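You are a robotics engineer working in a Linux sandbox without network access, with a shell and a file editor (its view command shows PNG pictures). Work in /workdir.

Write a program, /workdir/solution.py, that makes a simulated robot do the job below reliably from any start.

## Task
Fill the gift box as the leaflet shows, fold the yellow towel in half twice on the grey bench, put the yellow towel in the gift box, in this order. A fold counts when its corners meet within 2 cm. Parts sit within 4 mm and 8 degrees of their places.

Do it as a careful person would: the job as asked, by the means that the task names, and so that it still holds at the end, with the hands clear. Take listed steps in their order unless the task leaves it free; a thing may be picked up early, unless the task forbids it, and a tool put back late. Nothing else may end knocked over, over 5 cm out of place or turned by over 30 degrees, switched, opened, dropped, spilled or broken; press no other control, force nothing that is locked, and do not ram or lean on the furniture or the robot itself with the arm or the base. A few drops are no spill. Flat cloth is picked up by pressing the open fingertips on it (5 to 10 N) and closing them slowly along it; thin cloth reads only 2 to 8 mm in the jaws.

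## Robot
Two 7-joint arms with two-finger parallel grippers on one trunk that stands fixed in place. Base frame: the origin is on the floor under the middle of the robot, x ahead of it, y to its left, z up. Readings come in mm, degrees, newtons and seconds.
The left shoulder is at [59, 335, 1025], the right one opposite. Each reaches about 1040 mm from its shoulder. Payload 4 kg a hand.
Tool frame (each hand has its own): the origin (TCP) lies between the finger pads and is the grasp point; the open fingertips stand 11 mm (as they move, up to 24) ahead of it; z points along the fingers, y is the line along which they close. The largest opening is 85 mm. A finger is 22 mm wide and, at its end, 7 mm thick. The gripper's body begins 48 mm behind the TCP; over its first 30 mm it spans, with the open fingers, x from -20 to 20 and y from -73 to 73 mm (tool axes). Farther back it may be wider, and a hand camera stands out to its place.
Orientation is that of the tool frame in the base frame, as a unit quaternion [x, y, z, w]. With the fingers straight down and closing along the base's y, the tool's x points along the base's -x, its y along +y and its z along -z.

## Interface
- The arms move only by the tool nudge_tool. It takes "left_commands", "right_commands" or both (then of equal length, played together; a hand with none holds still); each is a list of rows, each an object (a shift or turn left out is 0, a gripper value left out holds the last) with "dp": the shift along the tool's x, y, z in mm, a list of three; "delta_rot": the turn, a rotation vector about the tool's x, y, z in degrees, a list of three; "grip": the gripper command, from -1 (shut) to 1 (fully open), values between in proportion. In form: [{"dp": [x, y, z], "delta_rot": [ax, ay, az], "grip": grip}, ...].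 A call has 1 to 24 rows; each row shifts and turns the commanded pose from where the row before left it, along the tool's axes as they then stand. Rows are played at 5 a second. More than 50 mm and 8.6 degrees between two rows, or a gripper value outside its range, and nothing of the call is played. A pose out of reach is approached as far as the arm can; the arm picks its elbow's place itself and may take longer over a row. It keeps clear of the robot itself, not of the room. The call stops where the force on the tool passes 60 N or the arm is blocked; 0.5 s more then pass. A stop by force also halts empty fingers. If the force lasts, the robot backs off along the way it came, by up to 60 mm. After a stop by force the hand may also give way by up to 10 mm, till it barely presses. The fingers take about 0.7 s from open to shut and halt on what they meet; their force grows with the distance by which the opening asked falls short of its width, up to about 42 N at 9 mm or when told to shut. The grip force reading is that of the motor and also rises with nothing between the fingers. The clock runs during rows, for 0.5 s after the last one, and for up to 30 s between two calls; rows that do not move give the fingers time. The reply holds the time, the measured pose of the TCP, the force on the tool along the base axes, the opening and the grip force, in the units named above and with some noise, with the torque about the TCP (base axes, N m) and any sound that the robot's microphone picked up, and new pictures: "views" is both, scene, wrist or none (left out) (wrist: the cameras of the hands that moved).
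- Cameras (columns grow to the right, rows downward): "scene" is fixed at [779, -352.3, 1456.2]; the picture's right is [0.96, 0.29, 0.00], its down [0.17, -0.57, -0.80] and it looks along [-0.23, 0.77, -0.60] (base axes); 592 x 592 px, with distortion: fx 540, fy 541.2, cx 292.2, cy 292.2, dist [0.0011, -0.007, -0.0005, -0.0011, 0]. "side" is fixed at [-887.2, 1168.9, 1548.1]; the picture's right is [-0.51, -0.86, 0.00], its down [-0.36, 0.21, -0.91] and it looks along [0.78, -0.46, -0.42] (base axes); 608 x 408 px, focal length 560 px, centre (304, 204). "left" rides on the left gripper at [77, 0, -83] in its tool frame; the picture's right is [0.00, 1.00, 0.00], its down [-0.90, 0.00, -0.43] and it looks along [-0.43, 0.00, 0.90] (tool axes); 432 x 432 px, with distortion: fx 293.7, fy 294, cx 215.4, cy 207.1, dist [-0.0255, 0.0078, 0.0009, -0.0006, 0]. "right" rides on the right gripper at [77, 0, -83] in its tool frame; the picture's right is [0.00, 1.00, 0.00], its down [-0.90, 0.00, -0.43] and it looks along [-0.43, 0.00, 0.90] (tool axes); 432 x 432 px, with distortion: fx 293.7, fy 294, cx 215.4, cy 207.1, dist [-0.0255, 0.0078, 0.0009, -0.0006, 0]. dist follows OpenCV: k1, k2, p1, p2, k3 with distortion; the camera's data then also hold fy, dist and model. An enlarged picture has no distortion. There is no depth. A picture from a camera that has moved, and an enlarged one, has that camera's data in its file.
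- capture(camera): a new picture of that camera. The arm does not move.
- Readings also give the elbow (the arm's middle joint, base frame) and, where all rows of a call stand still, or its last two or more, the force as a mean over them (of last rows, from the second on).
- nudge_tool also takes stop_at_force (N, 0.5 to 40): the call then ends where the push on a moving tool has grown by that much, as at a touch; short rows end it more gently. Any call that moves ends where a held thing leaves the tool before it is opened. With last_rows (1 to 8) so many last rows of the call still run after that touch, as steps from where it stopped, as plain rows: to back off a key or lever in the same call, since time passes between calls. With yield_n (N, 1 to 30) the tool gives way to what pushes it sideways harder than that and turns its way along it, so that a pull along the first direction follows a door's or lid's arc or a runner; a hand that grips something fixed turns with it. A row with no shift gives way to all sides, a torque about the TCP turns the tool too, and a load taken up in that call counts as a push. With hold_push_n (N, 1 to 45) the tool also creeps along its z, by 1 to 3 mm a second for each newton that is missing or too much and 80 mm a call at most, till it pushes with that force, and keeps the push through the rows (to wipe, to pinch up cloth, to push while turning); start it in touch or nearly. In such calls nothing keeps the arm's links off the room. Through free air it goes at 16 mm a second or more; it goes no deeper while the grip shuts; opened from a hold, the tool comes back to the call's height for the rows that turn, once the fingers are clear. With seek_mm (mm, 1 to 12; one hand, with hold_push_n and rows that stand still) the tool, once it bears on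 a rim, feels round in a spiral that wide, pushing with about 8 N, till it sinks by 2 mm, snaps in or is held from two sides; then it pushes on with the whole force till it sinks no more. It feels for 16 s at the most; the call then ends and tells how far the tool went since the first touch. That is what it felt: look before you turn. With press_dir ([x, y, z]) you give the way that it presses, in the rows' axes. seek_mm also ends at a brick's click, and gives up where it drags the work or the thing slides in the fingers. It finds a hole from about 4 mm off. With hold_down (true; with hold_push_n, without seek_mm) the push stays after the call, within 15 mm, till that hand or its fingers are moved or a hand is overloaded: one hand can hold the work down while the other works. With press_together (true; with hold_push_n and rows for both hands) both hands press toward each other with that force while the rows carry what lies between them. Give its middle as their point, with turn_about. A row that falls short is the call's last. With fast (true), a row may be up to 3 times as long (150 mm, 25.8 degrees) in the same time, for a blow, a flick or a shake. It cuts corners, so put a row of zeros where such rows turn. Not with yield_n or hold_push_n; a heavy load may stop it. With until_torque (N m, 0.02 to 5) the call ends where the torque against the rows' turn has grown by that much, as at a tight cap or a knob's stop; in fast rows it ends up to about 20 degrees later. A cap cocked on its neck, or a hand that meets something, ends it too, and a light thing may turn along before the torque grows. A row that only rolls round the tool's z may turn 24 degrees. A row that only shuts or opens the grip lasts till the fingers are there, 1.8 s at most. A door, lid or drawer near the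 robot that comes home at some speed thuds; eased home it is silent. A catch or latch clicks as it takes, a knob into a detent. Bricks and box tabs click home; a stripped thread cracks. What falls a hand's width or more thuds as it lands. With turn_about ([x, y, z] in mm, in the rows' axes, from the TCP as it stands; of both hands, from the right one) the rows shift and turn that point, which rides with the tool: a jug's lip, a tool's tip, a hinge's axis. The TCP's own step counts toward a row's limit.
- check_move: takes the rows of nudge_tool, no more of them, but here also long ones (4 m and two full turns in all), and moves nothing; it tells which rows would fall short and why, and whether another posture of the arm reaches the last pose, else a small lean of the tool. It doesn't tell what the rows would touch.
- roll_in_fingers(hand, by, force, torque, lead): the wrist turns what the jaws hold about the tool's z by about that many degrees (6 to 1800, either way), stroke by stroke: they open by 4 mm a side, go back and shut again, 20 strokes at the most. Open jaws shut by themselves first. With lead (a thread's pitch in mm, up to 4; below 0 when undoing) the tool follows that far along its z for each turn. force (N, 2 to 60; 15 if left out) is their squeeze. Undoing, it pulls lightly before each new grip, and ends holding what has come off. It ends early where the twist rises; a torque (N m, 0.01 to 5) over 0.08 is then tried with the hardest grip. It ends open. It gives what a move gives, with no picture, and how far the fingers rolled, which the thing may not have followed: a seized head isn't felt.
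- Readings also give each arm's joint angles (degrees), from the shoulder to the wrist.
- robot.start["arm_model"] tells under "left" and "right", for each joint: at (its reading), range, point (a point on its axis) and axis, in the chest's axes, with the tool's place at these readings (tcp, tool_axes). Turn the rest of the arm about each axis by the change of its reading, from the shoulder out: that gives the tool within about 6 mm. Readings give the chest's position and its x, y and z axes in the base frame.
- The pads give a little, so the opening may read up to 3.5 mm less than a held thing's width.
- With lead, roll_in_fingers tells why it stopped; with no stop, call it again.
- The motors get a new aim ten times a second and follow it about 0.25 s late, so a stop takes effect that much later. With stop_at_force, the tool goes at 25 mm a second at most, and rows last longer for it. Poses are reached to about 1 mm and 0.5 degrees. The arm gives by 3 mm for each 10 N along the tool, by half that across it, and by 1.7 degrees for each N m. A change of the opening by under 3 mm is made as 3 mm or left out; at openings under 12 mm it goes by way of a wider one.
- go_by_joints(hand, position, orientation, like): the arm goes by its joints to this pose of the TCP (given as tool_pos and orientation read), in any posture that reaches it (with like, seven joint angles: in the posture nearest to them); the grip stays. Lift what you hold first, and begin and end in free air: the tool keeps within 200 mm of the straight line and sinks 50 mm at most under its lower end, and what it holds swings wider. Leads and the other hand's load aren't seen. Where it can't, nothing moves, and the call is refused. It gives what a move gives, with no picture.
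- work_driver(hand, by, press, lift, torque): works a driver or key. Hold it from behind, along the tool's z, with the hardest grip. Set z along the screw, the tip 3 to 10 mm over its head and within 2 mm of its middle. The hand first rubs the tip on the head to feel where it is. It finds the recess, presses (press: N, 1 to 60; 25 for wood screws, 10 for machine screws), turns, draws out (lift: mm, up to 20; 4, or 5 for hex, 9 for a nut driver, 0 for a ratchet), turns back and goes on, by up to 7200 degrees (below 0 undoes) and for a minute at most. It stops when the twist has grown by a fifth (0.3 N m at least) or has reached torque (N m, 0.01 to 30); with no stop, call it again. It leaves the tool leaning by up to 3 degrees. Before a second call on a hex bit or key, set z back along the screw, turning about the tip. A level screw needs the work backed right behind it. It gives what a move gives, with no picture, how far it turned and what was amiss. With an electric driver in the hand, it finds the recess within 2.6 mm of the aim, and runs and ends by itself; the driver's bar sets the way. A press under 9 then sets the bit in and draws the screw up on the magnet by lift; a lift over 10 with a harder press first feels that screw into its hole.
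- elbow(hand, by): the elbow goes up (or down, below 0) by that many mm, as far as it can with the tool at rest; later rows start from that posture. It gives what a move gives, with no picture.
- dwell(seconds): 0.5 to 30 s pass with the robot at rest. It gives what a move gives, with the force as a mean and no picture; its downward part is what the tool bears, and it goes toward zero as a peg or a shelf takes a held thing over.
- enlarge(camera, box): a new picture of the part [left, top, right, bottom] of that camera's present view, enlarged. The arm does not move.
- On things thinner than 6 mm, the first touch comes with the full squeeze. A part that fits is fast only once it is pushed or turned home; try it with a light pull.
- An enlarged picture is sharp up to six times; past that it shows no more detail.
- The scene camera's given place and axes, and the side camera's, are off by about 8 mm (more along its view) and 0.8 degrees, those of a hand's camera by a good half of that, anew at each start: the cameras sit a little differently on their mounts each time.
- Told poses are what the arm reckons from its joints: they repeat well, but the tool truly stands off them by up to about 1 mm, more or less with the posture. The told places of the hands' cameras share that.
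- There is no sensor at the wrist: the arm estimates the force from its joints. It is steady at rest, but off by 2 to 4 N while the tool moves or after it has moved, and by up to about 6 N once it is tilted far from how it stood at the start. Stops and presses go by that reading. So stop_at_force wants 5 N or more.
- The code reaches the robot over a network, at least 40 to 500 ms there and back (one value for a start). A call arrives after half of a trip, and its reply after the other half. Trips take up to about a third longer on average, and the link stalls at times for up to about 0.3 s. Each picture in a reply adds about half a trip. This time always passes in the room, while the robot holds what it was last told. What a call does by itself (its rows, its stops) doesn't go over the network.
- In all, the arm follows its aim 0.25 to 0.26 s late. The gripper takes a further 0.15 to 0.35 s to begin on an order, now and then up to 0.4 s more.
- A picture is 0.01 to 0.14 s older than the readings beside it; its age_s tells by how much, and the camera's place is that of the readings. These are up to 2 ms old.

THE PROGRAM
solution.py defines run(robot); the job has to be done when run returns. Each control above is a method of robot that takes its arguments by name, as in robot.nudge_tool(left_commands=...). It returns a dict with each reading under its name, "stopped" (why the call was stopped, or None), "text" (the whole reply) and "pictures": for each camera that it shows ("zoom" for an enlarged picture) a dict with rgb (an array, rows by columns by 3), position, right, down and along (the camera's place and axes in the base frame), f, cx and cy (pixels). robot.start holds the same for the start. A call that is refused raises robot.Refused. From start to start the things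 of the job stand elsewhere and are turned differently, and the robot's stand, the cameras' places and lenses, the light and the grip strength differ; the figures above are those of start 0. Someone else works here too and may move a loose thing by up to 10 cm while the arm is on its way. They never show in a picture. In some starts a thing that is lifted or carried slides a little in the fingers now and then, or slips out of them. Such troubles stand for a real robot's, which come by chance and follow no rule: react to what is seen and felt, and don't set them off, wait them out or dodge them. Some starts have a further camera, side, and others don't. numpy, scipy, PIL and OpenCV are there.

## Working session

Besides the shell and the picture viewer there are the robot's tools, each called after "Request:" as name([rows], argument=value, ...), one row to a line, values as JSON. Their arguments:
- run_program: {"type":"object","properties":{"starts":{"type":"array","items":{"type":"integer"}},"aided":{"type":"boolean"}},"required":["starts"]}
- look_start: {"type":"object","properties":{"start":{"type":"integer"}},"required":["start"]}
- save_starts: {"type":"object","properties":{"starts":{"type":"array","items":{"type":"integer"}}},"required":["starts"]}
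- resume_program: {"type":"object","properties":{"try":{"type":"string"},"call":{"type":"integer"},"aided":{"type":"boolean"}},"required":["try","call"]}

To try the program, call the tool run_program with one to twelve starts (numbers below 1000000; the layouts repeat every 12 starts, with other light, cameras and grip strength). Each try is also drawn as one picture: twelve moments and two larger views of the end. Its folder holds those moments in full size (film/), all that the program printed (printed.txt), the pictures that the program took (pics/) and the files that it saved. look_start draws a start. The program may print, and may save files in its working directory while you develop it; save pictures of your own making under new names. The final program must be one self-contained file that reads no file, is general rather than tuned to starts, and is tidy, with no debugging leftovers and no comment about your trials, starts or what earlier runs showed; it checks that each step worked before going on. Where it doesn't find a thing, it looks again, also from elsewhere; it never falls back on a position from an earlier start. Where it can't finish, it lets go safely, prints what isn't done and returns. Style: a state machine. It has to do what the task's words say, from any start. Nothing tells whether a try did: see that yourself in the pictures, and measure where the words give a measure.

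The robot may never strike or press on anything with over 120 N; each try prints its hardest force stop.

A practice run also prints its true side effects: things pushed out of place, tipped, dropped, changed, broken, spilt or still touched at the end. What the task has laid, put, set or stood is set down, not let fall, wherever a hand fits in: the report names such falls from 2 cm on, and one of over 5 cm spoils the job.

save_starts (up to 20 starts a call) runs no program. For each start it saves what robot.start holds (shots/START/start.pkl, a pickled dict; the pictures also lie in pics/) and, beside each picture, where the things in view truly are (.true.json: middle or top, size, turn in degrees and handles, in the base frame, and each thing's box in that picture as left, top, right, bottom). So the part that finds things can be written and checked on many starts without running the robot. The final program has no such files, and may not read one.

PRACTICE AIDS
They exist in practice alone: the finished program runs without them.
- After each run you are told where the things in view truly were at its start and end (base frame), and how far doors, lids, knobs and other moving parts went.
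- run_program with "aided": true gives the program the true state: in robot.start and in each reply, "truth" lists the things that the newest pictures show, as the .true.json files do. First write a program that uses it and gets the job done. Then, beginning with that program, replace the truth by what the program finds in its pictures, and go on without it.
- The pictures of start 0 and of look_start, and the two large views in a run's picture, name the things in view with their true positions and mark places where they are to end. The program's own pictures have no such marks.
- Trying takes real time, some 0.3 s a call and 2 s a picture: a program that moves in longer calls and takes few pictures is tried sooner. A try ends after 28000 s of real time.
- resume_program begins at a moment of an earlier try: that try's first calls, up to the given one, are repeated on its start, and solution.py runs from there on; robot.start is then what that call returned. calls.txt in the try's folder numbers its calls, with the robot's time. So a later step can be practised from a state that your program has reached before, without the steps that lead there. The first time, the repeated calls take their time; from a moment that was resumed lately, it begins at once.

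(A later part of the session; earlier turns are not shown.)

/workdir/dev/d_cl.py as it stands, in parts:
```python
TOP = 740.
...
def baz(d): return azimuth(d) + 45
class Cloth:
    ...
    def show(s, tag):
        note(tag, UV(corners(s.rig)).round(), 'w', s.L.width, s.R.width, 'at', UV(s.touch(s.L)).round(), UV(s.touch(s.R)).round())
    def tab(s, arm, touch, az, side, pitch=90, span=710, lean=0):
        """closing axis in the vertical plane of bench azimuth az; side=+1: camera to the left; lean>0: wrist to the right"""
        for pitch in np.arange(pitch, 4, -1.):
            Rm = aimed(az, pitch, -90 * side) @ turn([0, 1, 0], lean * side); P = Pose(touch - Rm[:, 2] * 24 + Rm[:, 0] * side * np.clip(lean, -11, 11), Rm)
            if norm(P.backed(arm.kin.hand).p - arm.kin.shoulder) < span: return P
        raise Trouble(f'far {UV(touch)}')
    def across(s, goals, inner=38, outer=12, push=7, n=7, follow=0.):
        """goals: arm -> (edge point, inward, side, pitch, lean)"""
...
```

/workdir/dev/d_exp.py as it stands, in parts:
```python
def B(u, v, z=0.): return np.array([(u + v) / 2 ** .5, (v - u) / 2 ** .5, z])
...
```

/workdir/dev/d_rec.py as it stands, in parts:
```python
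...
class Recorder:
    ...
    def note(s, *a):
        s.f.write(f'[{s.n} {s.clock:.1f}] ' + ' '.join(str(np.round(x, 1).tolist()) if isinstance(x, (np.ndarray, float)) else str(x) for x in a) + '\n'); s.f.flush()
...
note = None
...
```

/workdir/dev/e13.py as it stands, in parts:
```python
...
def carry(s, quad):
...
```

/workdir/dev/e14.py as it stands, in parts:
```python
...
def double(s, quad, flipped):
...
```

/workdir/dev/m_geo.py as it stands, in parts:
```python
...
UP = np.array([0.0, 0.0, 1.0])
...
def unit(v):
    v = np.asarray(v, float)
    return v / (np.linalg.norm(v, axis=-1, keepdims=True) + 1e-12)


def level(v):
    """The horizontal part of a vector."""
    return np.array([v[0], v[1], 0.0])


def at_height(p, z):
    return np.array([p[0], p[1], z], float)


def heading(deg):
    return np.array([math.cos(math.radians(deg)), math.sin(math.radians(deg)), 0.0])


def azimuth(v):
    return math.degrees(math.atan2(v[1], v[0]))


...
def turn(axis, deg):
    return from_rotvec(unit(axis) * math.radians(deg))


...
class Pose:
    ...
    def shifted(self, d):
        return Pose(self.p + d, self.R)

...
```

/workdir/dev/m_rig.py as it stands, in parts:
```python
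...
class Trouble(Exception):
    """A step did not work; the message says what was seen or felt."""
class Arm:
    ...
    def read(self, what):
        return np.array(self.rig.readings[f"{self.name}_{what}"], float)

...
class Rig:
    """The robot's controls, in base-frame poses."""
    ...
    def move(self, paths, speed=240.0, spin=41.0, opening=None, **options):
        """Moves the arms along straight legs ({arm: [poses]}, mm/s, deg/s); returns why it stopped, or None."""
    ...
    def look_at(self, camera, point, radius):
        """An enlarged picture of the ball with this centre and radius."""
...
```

Request:
resume_program(try="019_start10", call=76, aided=true)

```text
start 10: the program ran to its end; ended at 204 s after 14 calls; force stops 0; side effects: none; picture: runs/021_start10/film.png
truly, at the start (base frame, mm): gift box middle [808.0, 240.0, 758.0], turned 45.0 degrees; orange souvenir cup middle [256.0, 867.0, 760.0], turned 40.0 degrees; green sticker roll middle [230.0, 715.0, 772.0], turned -43.0 degrees; purple pin box middle [277.0, 582.0, 769.0], turned -12.0 degrees; pink bead box middle [276.0, 765.0, 779.0], turned -43.0 degrees; red face paint stick middle [233.0, 647.0, 784.0], turned 26.0 degrees; blue face paint stick middle [314.0, 684.0, 784.0], turned 42.0 degrees; black face paint stick middle [279.0, 480.0, 775.0], turned 17.0 degrees; teal face paint stick middle [139.0, 621.0, 775.0], turned 68.0 degrees; yellow towel middle [487.0, 526.0, 766.0], its own corners [[408.0, 451.0, 743.0], [499.0, 510.0, 743.0], [544.0, 625.0, 743.0], [431.0, 536.0, 803.0]], 23% lying open; grey bench top [877.0, 396.0, 740.0], turned -45.0 degrees; gift box top [843.0, 275.0, 744.0], turned 45.0 degrees; keepsake board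 middle [279.0, 717.0, 751.0], turned -43.0 degrees
truly, at the end (base frame, mm): gift box middle [808.0, 240.0, 758.0], turned 45.0 degrees; orange souvenir cup middle [256.0, 867.0, 760.0], turned 40.0 degrees; green sticker roll middle [230.0, 715.0, 772.0], turned -43.0 degrees; purple pin box middle [277.0, 582.0, 769.0], turned -12.0 degrees; pink bead box middle [276.0, 765.0, 779.0], turned -43.0 degrees; red face paint stick middle [254.0, 681.0, 759.0], turned -31.0 degrees; blue face paint stick middle [314.0, 684.0, 784.0], turned 42.0 degrees; black face paint stick middle [279.0, 480.0, 775.0], turned 17.0 degrees; teal face paint stick middle [139.0, 621.0, 775.0], turned 68.0 degrees; yellow towel middle [417.0, 474.0, 752.0], its own corners [[298.0, 447.0, 743.0], [300.0, 445.0, 750.0], [296.0, 448.0, 757.0], [308.0, 438.0, 769.0]], 27% lying open; grey bench top [877.0, 396.0, 740.0], turned -45.0 degrees; gift box top [843.0, 275.0, 744.0], turned 45.0 degrees
truly, parts that move: teal mailer right front ear turns from 90 (shut) to 0 (open) degrees: -0 at the start, -0 to -0 on the way, -0 at the end
```

```bash
cd /workdir; sed 's/VARIANT/double(s, QUAD, False)/' dev/e14.py > dev/e_.py; dev/mk m_out.py d_cl.py e_.py
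```

```text
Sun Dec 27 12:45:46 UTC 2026
```

Request:
resume_program(try="019_start10", call=76, aided=true)

```text
start 10: the program ran to its end; ended at 213 s after 16 calls; force stops 0; side effects: none; picture: runs/022_start10/film.png
truly, at the start (base frame, mm): gift box middle [808.0, 240.0, 758.0], turned 45.0 degrees; orange souvenir cup middle [256.0, 867.0, 760.0], turned 40.0 degrees; green sticker roll middle [230.0, 715.0, 772.0], turned -43.0 degrees; purple pin box middle [277.0, 582.0, 769.0], turned -12.0 degrees; pink bead box middle [276.0, 765.0, 779.0], turned -43.0 degrees; red face paint stick middle [233.0, 647.0, 784.0], turned 26.0 degrees; blue face paint stick middle [314.0, 684.0, 784.0], turned 42.0 degrees; black face paint stick middle [279.0, 480.0, 775.0], turned 17.0 degrees; teal face paint stick middle [139.0, 621.0, 775.0], turned 68.0 degrees; yellow towel middle [487.0, 526.0, 766.0], its own corners [[408.0, 451.0, 743.0], [499.0, 510.0, 743.0], [544.0, 625.0, 743.0], [431.0, 536.0, 803.0]], 23% lying open; grey bench top [877.0, 396.0, 740.0], turned -45.0 degrees; gift box top [843.0, 275.0, 744.0], turned 45.0 degrees; keepsake board middle [279.0, 717.0, 751.0], turned -43.0 degrees
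truly, at the end (base frame, mm): gift box middle [808.0, 240.0, 758.0], turned 45.0 degrees; orange souvenir cup middle [256.0, 867.0, 760.0], turned 40.0 degrees; green sticker roll middle [230.0, 715.0, 772.0], turned -43.0 degrees; purple pin box middle [277.0, 582.0, 769.0], turned -12.0 degrees; pink bead box middle [276.0, 765.0, 779.0], turned -43.0 degrees; red face paint stick middle [254.0, 681.0, 759.0], turned -31.0 degrees; blue face paint stick middle [314.0, 684.0, 784.0], turned 42.0 degrees; black face paint stick middle [279.0, 480.0, 775.0], turned 17.0 degrees; teal face paint stick middle [139.0, 621.0, 775.0], turned 68.0 degrees; yellow towel middle [516.0, 376.0, 752.0], its own corners [[503.0, 251.0, 743.0], [485.0, 265.0, 743.0], [489.0, 259.0, 762.0], [490.0, 259.0, 752.0]], 27% lying open; grey bench top [877.0, 396.0, 740.0], turned -45.0 degrees; gift box top [843.0, 275.0, 744.0], turned 45.0 degrees
truly, parts that move: teal mailer right front ear turns from 90 (shut) to 0 (open) degrees: -0 at the start, -0 to -0 on the way, -0 at the end
```

```bash
cd /workdir; dev/lg '02[012]' '^\[[0-9. ]*\] [A-Z]\|real\|Err\|Trou\|  !' 200 | grep -v "stops so far\|LEAN"; dev/pk 4 340 '02[012]' zoom:-3 zoom:-2 zoom:-1 left:-1
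```

```text
== runs/020_start10
[5 190.4] PINCH left w 8.4 [147.1,637,744.1] z0 765.9 F [1.5,-3.4,6.9] corners [[30,-101,-1],[25,-102,6]]
[6 193.2] APEX [[-103,527,743],[-100,527,750],[83,610,806],[75,624,787]] w 8.8 85.2 at [34,636,849] [158,411,932]
[8 196.1] PLACED [[-103,528,743],[-100,528,750],[-93,537,766],[-74,534,780]] w 9.2 85.2 at [-60,635,785] [158,411,932]
[10 198.7] OPEN [[-103,527,743],[-100,526,750],[-101,535,760],[-87,534,765]] w 40 85.2 at [-95,635,815] [158,411,932]
[11 202.1] TWO [[-103,527,743],[-100,526,750],[-101,535,760],[-87,534,765]] w 85.2 85.2 at [57,587,1014] [159,412,937]
[13 202.1] real 49.8
== runs/021_start10
[6 192.8] PINCH left w 10 [139.7,713.2,744.8] z0 764.6 F [2,-3.6,6.9] corners [[1,-178,1],[2,-179,24]]
[6 192.8] PINCH right w 7.6 [138.3,545.6,745.3] z0 767 F [1.8,-1.6,6.7] corners [[2,-10,1],[3,-11,24]]
[7 195.4] APEX [[-102,529,743],[-99,529,749],[37,529,856],[36,531,833]] w 9.2 6.5 at [33,712,841] [35,542,841]
[9 197.8] PLACED [[-103,528,743],[-100,528,750],[-47,529,796],[-51,530,773]] w 9.2 6.5 at [-54,711,782] [-52,541,782]
[11 200.1] OPEN [[-105,527,743],[-103,527,750],[-107,526,757],[-92,528,769]] w 55.6 55.2 at [-99,711,787] [-97,541,787]
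[12 203.6] TWO [[-105,527,743],[-103,527,750],[-107,526,757],[-92,528,769]] w 85.2 85.2 at [57,587,1014] [159,412,937]
[14 203.6] real 70.8
== runs/022_start10
[6 193.1] PINCH left w 10 [140,712.4,745.3] z0 764.6 F [2.8,-4.8,7.4] corners [[3,-174,23],[2,-177,-0]]
[6 193.1] PINCH right w 7.2 [139,545.5,744.2] z0 767.2 F [0.6,-3.8,5.9] corners [[3,-10,1],[4,-7,24]]
[7 198.1] HANG [[239,547,769],[197,528,774],[182,530,1032],[184,535,1008]] w 8.8 6.8 at [182,713,1015] [184,543,1015]
[9 202.3] DRAGGED [[178,533,743],[156,532,743],[-8,530,851],[-10,532,827]] w 8.8 6.5 at [-13,712,835] [-11,542,835]
[11 206.4] PLACED [[178,533,743],[156,532,743],[130,535,792],[129,532,768]] w 8.8 6.5 at [127,713,772] [129,543,772]
[13 208.4] OPEN [[178,533,743],[156,530,743],[163,529,762],[163,530,752]] w 49.9 50.4 at [147,713,784] [149,543,784]
[14 211.8] TWO [[178,533,743],[156,530,743],[163,529,762],[163,530,752]] w 84.8 85.2 at [57,587,1014] [159,412,937]
[16 211.8] real 117.5
```

View /workdir/v/a.png

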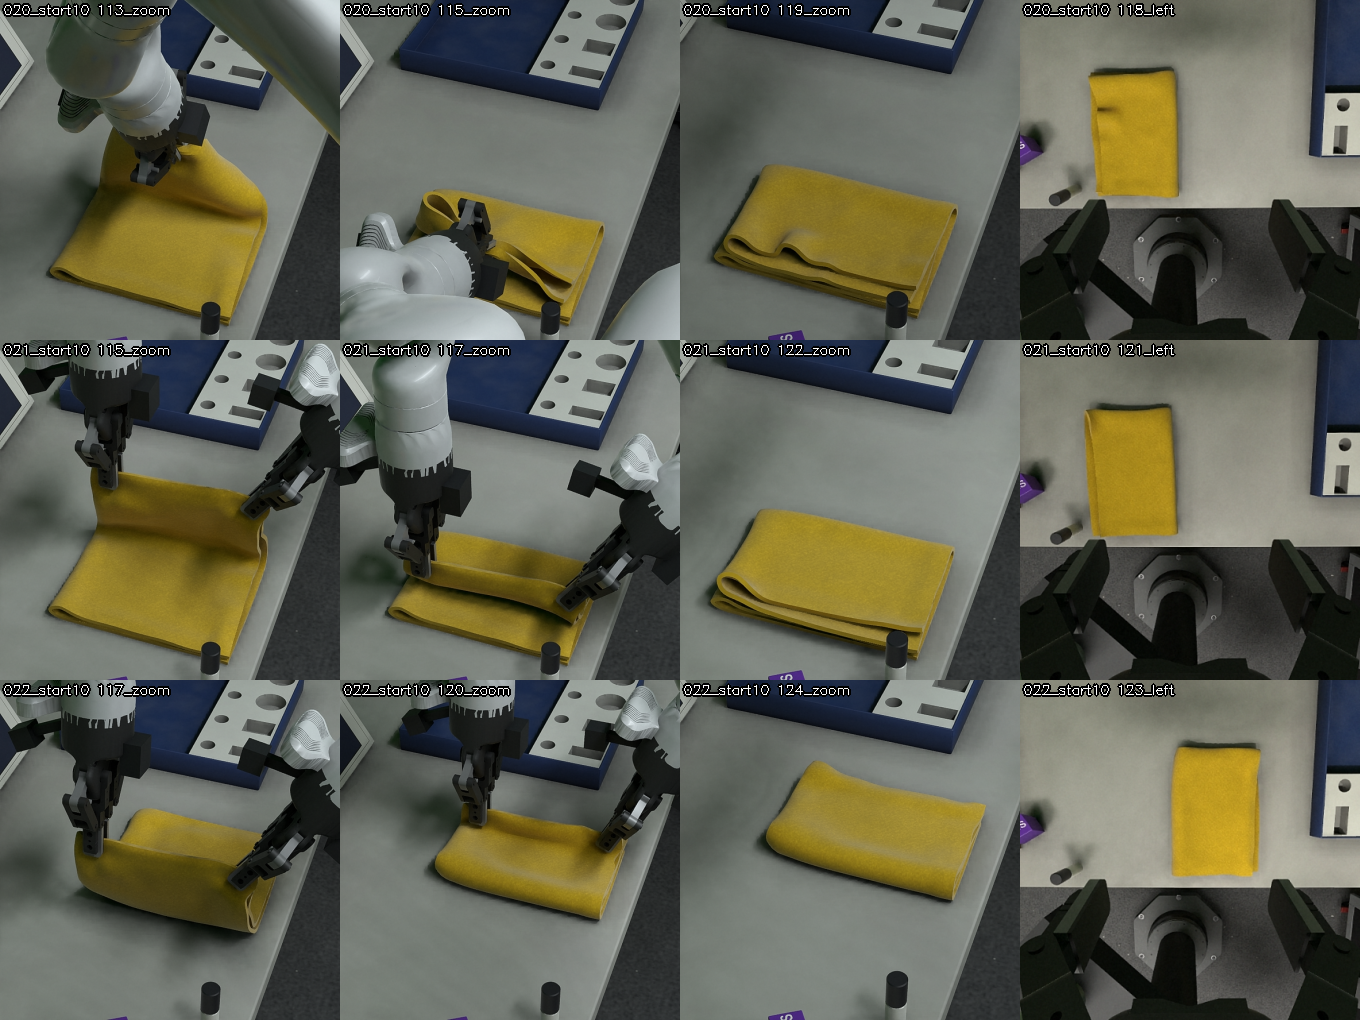

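```bash
cd /workdir
tail -3 runs/021_start10/calls.txt; python3 - <<'E'
s=open('dev/e14.py').read()
s=s[:s.index('QUAD =')]+'''def carry(s, along, inner, tilt, push):
    rig, L, R = s.rig, s.L, s.R
    nl, fl = B(-107, 526, 745), B(-109, 734, 745)
    n = unit(level(fl - nl)); e = np.cross(n, UP); pl = nl + n * along
    box = [t for t in rig.readings['truth'] if t['name'] == 'gift box' and 'top' in t][0]
    mid, x = np.array(box['top']), heading(box['yaw'])
    rig.move({L: [s.tab(L, at_height(pl, 880), baz(e), 1, 90 - tilt)]})
    if not s.across({L: (pl, e, 1, 90 - tilt, 0)}, inner=inner, outer=12, follow=1., push=push): raise Trouble('miss')
    rig.look_at('scene', pl, 120)
    rig.move({L: [s.tab(L, at_height(pl + e * d, TOP + z), baz(e), 1, p) for d, z, p in ((inner + 10, 50, 85), (inner + 50, 190, 90))]}, speed=100); s.show('LIFTED'); rig.look_at('scene', at_height(pl + e * 70, 860), 160)
    d = -x; side = turn(UP, azimuth(d) - azimuth(e)) @ n
    edge = mid - d * 68 + side * (along - 104)
    def go(*way):
        r = rig.move({L: [s.tab(L, at_height(edge + d * k, 744 + z), baz(d), 1, p, 715, lean) for k, z, p, lean in way]}, speed=100)
        if r: note('STOP', r)
    go((140, 190, 90, 0)); go((140, 105, 90, 0), (115, 85, 90, 0), (80, 60, 88, 0), (inner + 4, 32, 85, 0)); s.show('DOWN'); rig.look_at('scene', mid, 180)
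    rig.move({L: [L.aim.shifted(-d * 8 + UP * 4), L.aim.shifted(-d * 18 + UP * 14)]}, opening=58, speed=40); s.show('OPEN')
    rig.move({L: [L.aim.shifted(UP * 120)]}); s.show('UP'); rig.look_at('scene', mid, 180)
def run(robot):
    s = Cloth(Rig(robot)); VARIANT
'''
open('dev/e15.py','w').write(s)
E
sed 's/VARIANT/carry(s, 70, 48, 17, 8)/' dev/e15.py > dev/e_.py; dev/mk m_out.py d_cl.py e_.py
```

```text
88 203.6 s nudge_tool
89 203.9 s capture
90 204.2 s enlarge
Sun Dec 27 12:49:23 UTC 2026
```

Request:
resume_program(try="021_start10", call=89, aided=true)

```text
start 10: the program ran to its end; ended at 216 s after 8 calls; force stops 0; side effects: rally towel is still touched; picture: runs/023_start10/film.png
truly, at the start (base frame, mm): gift box middle [808.0, 240.0, 758.0], turned 45.0 degrees; orange souvenir cup middle [256.0, 867.0, 760.0], turned 40.0 degrees; green sticker roll middle [230.0, 715.0, 772.0], turned -43.0 degrees; purple pin box middle [277.0, 582.0, 769.0], turned -12.0 degrees; pink bead box middle [276.0, 765.0, 779.0], turned -43.0 degrees; red face paint stick middle [233.0, 647.0, 784.0], turned 26.0 degrees; blue face paint stick middle [314.0, 684.0, 784.0], turned 42.0 degrees; black face paint stick middle [279.0, 480.0, 775.0], turned 17.0 degrees; teal face paint stick middle [139.0, 621.0, 775.0], turned 68.0 degrees; yellow towel middle [487.0, 526.0, 766.0], its own corners [[408.0, 451.0, 743.0], [499.0, 510.0, 743.0], [544.0, 625.0, 743.0], [431.0, 536.0, 803.0]], 23% lying open; grey bench top [877.0, 396.0, 740.0], turned -45.0 degrees; gift box top [843.0, 275.0, 744.0], turned 45.0 degrees; keepsake board middle [279.0, 717.0, 751.0], turned -43.0 degrees
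truly, at the end (base frame, mm): gift box middle [808.0, 240.0, 758.0], turned 45.0 degrees; orange souvenir cup middle [256.0, 867.0, 760.0], turned 40.0 degrees; green sticker roll middle [230.0, 715.0, 772.0], turned -43.0 degrees; purple pin box middle [277.0, 582.0, 769.0], turned -12.0 degrees; pink bead box middle [276.0, 765.0, 779.0], turned -43.0 degrees; red face paint stick middle [254.0, 681.0, 759.0], turned -31.0 degrees; blue face paint stick middle [314.0, 684.0, 784.0], turned 42.0 degrees; black face paint stick middle [279.0, 480.0, 775.0], turned 17.0 degrees; teal face paint stick middle [139.0, 621.0, 775.0], turned 68.0 degrees; yellow towel middle [428.0, 441.0, 885.0], its own corners [[354.0, 405.0, 934.0], [354.0, 402.0, 942.0], [357.0, 395.0, 951.0], [391.0, 368.0, 965.0]], 11% lying open; grey bench top [877.0, 396.0, 740.0], turned -45.0 degrees; gift box top [843.0, 275.0, 744.0], turned 45.0 degrees; keepsake board middle [279.0, 717.0, 751.0], turned -43.0 degrees; leaflet middle [753.0, 679.0, 873.0], turned -43.0 degrees
truly, parts that move: teal mailer right front ear turns from 90 (shut) to 0 (open) degrees: -0 at the start, -0 to -0 on the way, -0 at the end
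 {UV(touch)}')
<run_path>.Trouble: far [367.63665171 718.54538137 934.        ]
```

```bash
cd /workdir; dev/lg '023' '^\[[0-9. ]*\] [A-Z]\|real\|Err\|Trou\|  !' 200 | grep -v "stops so far\|LEAN"; dev/pk 4 380 '023' zoom:-4 zoom:-3 zoom:-2 zoom:-1
```

```text
== runs/023_start10
[5 212.3] PINCH left w 11.2 [-62.5,597.6,751.3] z0 767.9 F [-1.6,0.2,8.9] corners [[-39,-50,2],[-39,-52,14]]
[7 215.7] LIFTED [[-36,537,934],[-34,535,943],[-25,532,952],[16,536,966]] w 10.8 85.2 at [-10,597,930] [159,412,931]
[8 215.7] Traceback (most recent call last):
<run_path>.Trouble: far [367.63665171 718.54538137 934.        ]
[8 215.7] real 50.5
```

View /workdir/v/a.png

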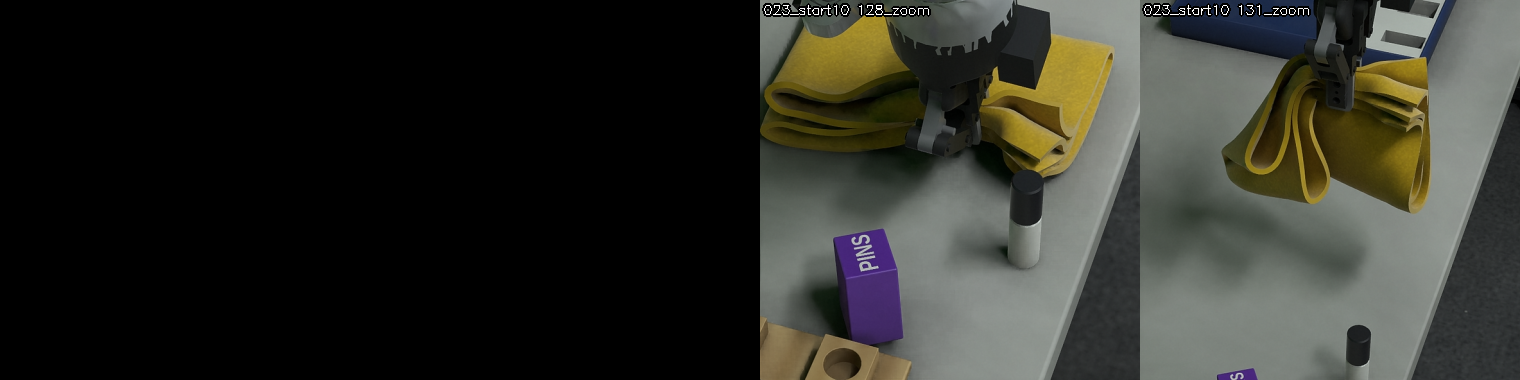

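```bash
cd /workdir; ls; ls dev; wc -l dev/*.py; cat dev/mk dev/lg dev/pk
```

```text
__pycache__
dev
pics
runs
shots
solution.py
start0
v
base0.py
d_cl.py
d_exp.py
d_rec.py
e1.py
e10.py
e11.py
e12.py
e13.py
e14.py
e15.py
e2.py
e3.py
e4.py
e5.py
e6.py
e7.py
e8.py
e9.py
e_.py
lg
lib.py
m_geo.py
m_kin.py
m_out.py
m_rig.py
mk
mont.py
pk
t_cl.py
t_kin.py
t_m.py
t_p.py
t_p1.py
t_sz.py
   63 dev/base0.py
   66 dev/d_cl.py
   45 dev/d_exp.py
   40 dev/d_rec.py
   19 dev/e1.py
   47 dev/e10.py
   37 dev/e11.py
   38 dev/e12.py
   49 dev/e13.py
   36 dev/e14.py
   24 dev/e15.py
   24 dev/e2.py
   46 dev/e3.py
  104 dev/e4.py
   78 dev/e5.py
  150 dev/e6.py
  117 dev/e7.py
   32 dev/e8.py
   25 dev/e9.py
   24 dev/e_.py
    7 dev/lib.py
  106 dev/m_geo.py
   93 dev/m_kin.py
   79 dev/m_out.py
  174 dev/m_rig.py
   15 dev/mont.py
   15 dev/t_cl.py
   15 dev/t_kin.py
   15 dev/t_m.py
   12 dev/t_p.py
    9 dev/t_p1.py
    9 dev/t_sz.py
 1613 total
#!/bin/sh
cd /workdir/dev; cat m_geo.py m_kin.py m_rig.py d_exp.py "$@" d_rec.py > ../solution.py; python3 -m py_compile ../solution.py; date
#!/bin/bash
r=$1; shift; cd /workdir
for d in $(ls -d runs/${r}_*); do echo == $d; grep -v '  \. \|^  File\|^    \|^$\|^Traceback' $d/log.txt | grep "${1:-.}" | sed 's/\.0\b//g; s/, /,/g' | cut -c1-${2:-170}; done
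#!/usr/bin/env python3
"""pk COLS SIZE RUN sel... : sel = cam:index list, e.g. left:-2 zoom:0 ; one row per start"""
import sys,glob
sys.path.insert(0,'/workdir/dev'); from mont import mont
import numpy as np,os
os.chdir('/workdir'); fs=[]
for d in sorted(glob.glob(f'runs/{sys.argv[3]}*')):
    for s in sys.argv[4:]:
        c,i=s.split(':'); l=[f for f in sorted(glob.glob(f'{d}/pics/*_{c}.png')) if '/000_' not in f]
        try: fs.append(l[int(i)])
        except IndexError: fs.append(np.zeros((10,10,3),np.uint8))
mont(fs,'v/a.png',int(sys.argv[1]),int(sys.argv[2]))
```

```bash
cd /workdir; cat dev/m_geo.py dev/m_kin.py dev/m_rig.py
```

```text
import math

import cv2
import numpy as np
from scipy import ndimage, optimize
from scipy.spatial.transform import Rotation

UP = np.array([0.0, 0.0, 1.0])


# ---------------------------------------------------------------- geometry

def norm(v):
    return float(np.linalg.norm(v))


def unit(v):
    v = np.asarray(v, float)
    return v / (np.linalg.norm(v, axis=-1, keepdims=True) + 1e-12)


def level(v):
    """The horizontal part of a vector."""
    return np.array([v[0], v[1], 0.0])


def at_height(p, z):
    return np.array([p[0], p[1], z], float)


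def heading(deg):
    return np.array([math.cos(math.radians(deg)), math.sin(math.radians(deg)), 0.0])


def azimuth(v):
    return math.degrees(math.atan2(v[1], v[0]))


def wrap(deg):
    return (deg + 180.0) % 360.0 - 180.0


def from_rotvec(rad):
    return cv2.Rodrigues(np.asarray(rad, float))[0]


def to_rotvec(R):
    return Rotation.from_matrix(R).as_rotvec()


def turn(axis, deg):
    return from_rotvec(unit(axis) * math.radians(deg))


def angle_between(a, b):
    return math.degrees(math.acos(np.clip(unit(a) @ unit(b), -1, 1)))


def turn_between(Ra, Rb):
    return math.degrees(math.acos(np.clip((np.trace(Ra.T @ Rb) - 1) / 2, -1, 1)))


def frame(z, x):
    """The axes (as columns) with this z and with x as near as can be to the given one."""
    z = unit(z)
    x = unit(np.asarray(x, float) - z * (z @ x))
    return np.column_stack([x, np.cross(z, x), z])


def tool_down(camera_side, lean=0.0, towards=None):
    """Fingers down, the camera on the side with this azimuth; the fingers then lean by `lean` degrees."""
    R = frame(-UP, heading(camera_side))
    return turn(np.cross(heading(camera_side if towards is None else towards), UP), lean) @ R


class Pose:
    """A rigid placement: a position in mm and axes as columns."""

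    def __init__(self, p, R=None):
        self.p = np.array(p, float)
        self.R = np.eye(3) if R is None else np.array(R, float)

    def __mul__(self, other):
        return Pose(self.p + self.R @ other.p, self.R @ other.R)

    def inverse(self):
        return Pose(-self.R.T @ self.p, self.R.T)

    def apply(self, points):
        return np.asarray(points, float) @ self.R.T + self.p

    def local(self, points):
        return (np.asarray(points, float) - self.p) @ self.R

    def shifted(self, d):
        return Pose(self.p + d, self.R)

    def backed(self, mm):
        return Pose(self.p - mm * self.R[:, 2], self.R)

    def nudged(self, x):
        """Shifted by x[:3] (mm) and turned about its own origin by x[3:] (rad), in the outer axes."""
        return Pose(self.p + x[:3], from_rotvec(x[3:6]) @ self.R)

    def towards(self, other, t):
        return Pose(self.p + t * (other.p - self.p), self.R @ from_rotvec(t * to_rotvec(self.R.T @ other.R)))


# ---------------------------------------------------------------- arm kinematics

def turns_about(axis, rad):
    """A stack of rotation matrices about the y (1) or z (2) axis."""
    c, s = np.cos(rad), np.sin(rad)
    i, j = (0, 1) if axis == 2 else (2, 0)
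    R = np.zeros(np.shape(rad) + (3, 3))
    R[..., axis, axis] = 1
    R[..., i, i], R[..., i, j], R[..., j, i], R[..., j, j] = c, -s, s, c
    return R


class Kinematics:
    """The arm as a ball shoulder, an elbow and a ball wrist; good to a few degrees."""

    SWIVELS = np.radians(np.arange(-80, 81, 10))

    def __init__(self, model, chest):
        point, axis = np.array(model["point"]) + chest, np.array(model["axis"])
        tcp = np.array(model["tcp"]) + chest
        self.shoulder = at_height(point[0], point[1][2])
        self.upper, self.fore = norm(point[3] - self.shoulder), norm(point[5] - point[3])
        self.hand = norm(tcp - point[5])
        self.sign = np.ones(7)
        self.sign[0::2] = np.sign([axis[0][2], axis[2] @ (point[3] - point[1]),
                                   axis[4] @ (point[5] - point[3]), axis[6] @ (tcp - point[5])])
        self.low, self.high = np.array(model["range"], float).T

    def postures(self, pose):
        """Joint angles, elbow places and swivel angles of the postures that reach the pose."""
        wrist = pose.p - self.hand * pose.R[:, 2]
        span = norm(wrist - self.shoulder)
        if not 230 < span < self.upper + self.fore - 8:
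            return np.zeros((0, 7)), np.zeros((0, 3)), np.zeros(0)
        line = (wrist - self.shoulder) / span
        above = unit(UP - line * line[2])
        along = (span ** 2 + self.upper ** 2 - self.fore ** 2) / (2 * span)
        out = np.outer(np.cos(self.SWIVELS), above) + np.outer(np.sin(self.SWIVELS), np.cross(line, above))
        elbow = self.shoulder + along * line + math.sqrt(self.upper ** 2 - along ** 2) * out
        a, b = unit(elbow - self.shoulder), unit(wrist - elbow)
        found = []
        for back in (1, -1):
            q1, q2 = np.arctan2(back * a[:, 1], back * a[:, 0]), back * np.arccos(a[:, 2])
            R = turns_about(2, q1) @ turns_about(1, q2)
            f = np.einsum("nji,nj->ni", R, b)
            q3, q4 = np.arctan2(f[:, 1], f[:, 0]), np.arccos(f[:, 2])
            R = R @ turns_about(2, q3) @ turns_about(1, q4)
            W = R.transpose(0, 2, 1) @ (pose.R * [-1, -1, 1])
            for flip in (1, -1):
                q5 = np.arctan2(flip * W[:, 1, 2], flip * W[:, 0, 2])
                q6 = flip * np.arccos(np.clip(W[:, 2, 2], -1, 1))
                q7 = np.arctan2(flip * W[:, 2, 1], -flip * W[:, 2, 0])
                found.append(np.degrees(np.column_stack([q1, q2, q3, q4, q5, q6, q7])) * self.sign)
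        return np.vstack(found), np.tile(elbow, (4, 1)), np.tile(np.degrees(self.SWIVELS), 4)

    def slack(self, q):
        return np.minimum(q - self.low, self.high - q).min(axis=-1)

    def strain(self, q, swivel):
        """Low for postures with the elbow up and the joints far from their ends."""
        return (np.abs(swivel) * 0.5 + 0.15 * np.abs(q[:, 2]) + 0.1 * np.abs(q[:, 4]) + 0.05 * np.abs(q[:, 6])
                + 3 * np.maximum(0, 18 - self.slack(q)))

    def follow(self, poses, near=None):
        """The best unbroken run of postures through the poses, as (strain, joint angles); None if there is none."""
        cost = runs = None
        for pose in poses:
            q, elbow, swivel = self.postures(pose)
            ok = (self.slack(q) > 5) & (elbow[:, 2] > self.shoulder[2] - 60)
            if not ok.any():
                return None
            q, own = q[ok], self.strain(q[ok], swivel[ok]) / len(poses)
            if runs is None:
                cost = own + (0 if near is None else 0.3 * np.abs(q - near).max(axis=1))
                runs = q[:, None]
                continue
            jump = np.abs(q[:, None] - runs[None, :, -1]).max(axis=2)
            total = cost[None] + np.where(jump < 50, 0.1 * jump, np.inf)
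            best = total.argmin(axis=1)
            cost = total.min(axis=1) + own
            runs = np.concatenate([runs[best], q[:, None]], axis=1)
        return (float(cost.min()), runs[cost.argmin()]) if np.isfinite(cost.min()) else None

    def skeleton(self, q):
        """The shoulder, elbow and wrist, and the tool's pose, at these joint angles."""
        R, points = np.eye(3), [self.shoulder]
        for i, a in enumerate(np.radians(np.asarray(q) * self.sign)):
            R = R @ turns_about(1 if i % 2 else 2, a)
            if i % 2:
                points.append(points[-1] + R[:, 2] * (self.upper, self.fore, self.hand)[i // 2])
        return np.array(points[:3]), Pose(points[3], R * [-1, -1, 1])


# ---------------------------------------------------------------- cameras

class View:
    """One picture with its camera."""

    def __init__(self, picture, camera, mount=None, tool=None):
        self.camera, self.rgb, self.tool = camera, np.ascontiguousarray(picture["rgb"]), tool
        axes = np.column_stack([picture["right"], picture["down"], picture["along"]])
        self.told = Pose(picture["position"], Rotation.from_matrix(axes).as_matrix())
        self.mount = np.zeros(6) if mount is None else mount
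        self.f = np.array([picture["f"], picture.get("fy", picture["f"])], float)
        self.c = np.array([picture["cx"], picture["cy"]], float)
        self.dist = np.array(picture.get("dist", np.zeros(5)), float)
        self.size = np.array(self.rgb.shape[1::-1])
        self.cache = {}

    @property
    def pose(self):
        return self.told * Pose(self.mount[:3], from_rotvec(self.mount[3:]))

    def bend(self, n):
        k1, k2, p1, p2, k3 = self.dist
        x, y = n[..., 0], n[..., 1]
        r2 = np.minimum(x * x + y * y, 2.0)
        k = 1 + r2 * (k1 + r2 * (k2 + r2 * k3))
        return np.stack([x * k + 2 * p1 * x * y + p2 * (r2 + 2 * x * x),
                         y * k + p1 * (r2 + 2 * y * y) + 2 * p2 * x * y], axis=-1)

    def project(self, points, pose=None):
        q = (pose or self.pose).local(points)
        n = q[..., :2] / np.maximum(q[..., 2:], 1.0)
        return (self.bend(n) if self.dist.any() else n) * self.f + self.c

    def rays(self, pixels):
        seen = (np.asarray(pixels, float) - self.c) / self.f
        n = seen.copy()
        for _ in range(3):
            n += seen - self.bend(n)
        return unit(np.concatenate([n, np.ones(n.shape[:-1] + (1,))], axis=-1) @ self.pose.R.T)

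    def on_level(self, pixels, z):
        rays, eye = self.rays(pixels), self.pose.p
        return eye + rays * ((z - eye[2]) / np.minimum(rays[..., 2], -1e-3))[..., None]

    def inside(self, pixels, margin=0.0):
        return ((pixels >= margin) & (pixels <= self.size - 1 - margin)).all(axis=-1)

    def pixels_per_mm(self, point):
        return self.f[0] / max(self.pose.local(point)[2], 1.0)


# ---------------------------------------------------------------- the robot

class Trouble(Exception):
    """A step did not work; the message says what was seen or felt."""


class Arm:
    def __init__(self, rig, name):
        self.rig, self.name = rig, name
        self.kin = Kinematics(rig.robot.start["arm_model"][name], np.array(rig.readings["chest position"]))
        self.aim = self.pose
        self.opening = 85.0

    def read(self, what):
        return np.array(self.rig.readings[f"{self.name}_{what}"], float)

    @property
    def pose(self):
        return Pose(self.read("tool_pos"), Rotation.from_quat(self.read("orientation")).as_matrix())

    @property
    def joints(self):
        return self.read("joint angles")

    @property
    def width(self):
        return float(self.read("width"))

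    @property
    def force(self):
        return self.read("force")


class Rig:
    """The robot's controls, in base-frame poses."""

    def __init__(self, robot):
        self.robot, self.readings = robot, dict(robot.start)
        self.left, self.right = Arm(self, "left"), Arm(self, "right")
        self.mounts = {name: np.zeros(6) for name in ("left", "right", "scene", "side")}
        self.lenses = {name: View(p, name, self.mounts[name]) for name, p in robot.start["pictures"].items()}

    def call(self, control, **arguments):
        reply = getattr(self.robot, control)(**arguments)
        self.readings.update(reply)
        return reply

    def rows(self, paths, speed, spin):
        """Rows that take each arm through its poses, all arms in step; also the pose after each row."""
        rows, poses = {arm: [] for arm in paths}, {arm: [arm.aim] for arm in paths}
        for goals in zip(*paths.values()):
            legs = {arm: (poses[arm][-1], goal) for arm, goal in zip(paths, goals)}
            count = max(max(norm(b.p - a.p) * 5 / speed, turn_between(a.R, b.R) * 5 / spin) for a, b in legs.values())
            count = max(1, math.ceil(count - 1e-6))
            for arm, (a, b) in legs.items():
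                for i in range(count):
                    poses[arm].append(a.towards(b, (i + 1) / count) if i + 1 < count else b)
                    step = poses[arm][-2].inverse() * poses[arm][-1]
                    rows[arm].append({"dp": step.p.tolist(), "delta_rot": np.degrees(to_rotvec(step.R)).tolist()})
        return rows, poses

    def move(self, paths, speed=240.0, spin=41.0, opening=None, **options):
        """Moves the arms along straight legs ({arm: [poses]}, mm/s, deg/s); returns why it stopped, or None."""
        rows, poses = self.rows(paths, speed, spin)
        if opening is not None:
            for arm in paths:
                rows[arm][0]["grip"], arm.opening = grip_command(opening), opening
        total = len(next(iter(rows.values())))
        size = math.ceil(total / math.ceil(total / 24))
        for i in range(0, total, size):
            reply = self.call("nudge_tool", **{f"{a.name}_commands": rows[a][i:i + size] for a in paths}, **options)
            astray = False
            for arm in paths:
                arm.aim = poses[arm][min(i + size, total)]
                if norm(arm.pose.p - arm.aim.p) > 12 or turn_between(arm.pose.R, arm.aim.R) > 5:
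                    astray = True
            if reply["stopped"] or astray:
                for arm in paths:
                    arm.aim = arm.pose
                return reply["stopped"] or "fell short"
        return None

    def swing(self, arm, pose, like):
        """Goes to a pose in free air by the joints."""
        reply = self.call("go_by_joints", hand=arm.name, position=pose.p.tolist(),
                          orientation=Rotation.from_matrix(pose.R).as_quat().tolist(), like=[float(a) for a in like])
        arm.aim = arm.pose if reply["stopped"] else pose
        return reply["stopped"]

    def grip(self, arms, *openings, **options):
        """Sets the fingers to each of the openings in turn."""
        rows = [{"grip": grip_command(mm)} for mm in openings]
        for arm in arms:
            arm.opening = openings[-1]
        return self.call("nudge_tool", **{f"{arm.name}_commands": rows for arm in arms}, **options)["stopped"]

    def tool_of(self, camera):
        return getattr(self, camera).pose if camera in ("left", "right") else None

    def look(self, camera):
        picture = self.call("capture", camera=camera)["pictures"][camera]
        self.lenses[camera] = View(picture, camera, self.mounts[camera], self.tool_of(camera))
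        return self.lenses[camera]

    def look_at(self, camera, point, radius):
        """An enlarged picture of the ball with this centre and radius."""
        lens = self.lenses[camera]
        pose = lens.pose if self.tool_of(camera) is None else self.tool_of(camera) * HAND_CAMERA
        middle, side = lens.project(point, pose), 2 * radius * lens.f[0] / max(pose.local(point)[2], 30.0)
        side = float(np.clip(side, lens.size.min() / 6, lens.size.min()))
        corner = np.clip(middle - side / 2, 0, lens.size - side)
        box = [int(v) for v in (*corner, *(corner + side))]
        picture = self.call("enlarge", camera=camera, box=box)["pictures"]["zoom"]
        return View(picture, camera, self.mounts[camera], self.tool_of(camera))


HAND_CAMERA = Pose([77.0, 0.0, -83.0], frame([-0.431, 0.0, 0.902], [0.0, 1.0, 0.0]))


def grip_command(mm):
    return float(np.clip(mm / 42.5 - 1, -1, 1))
```

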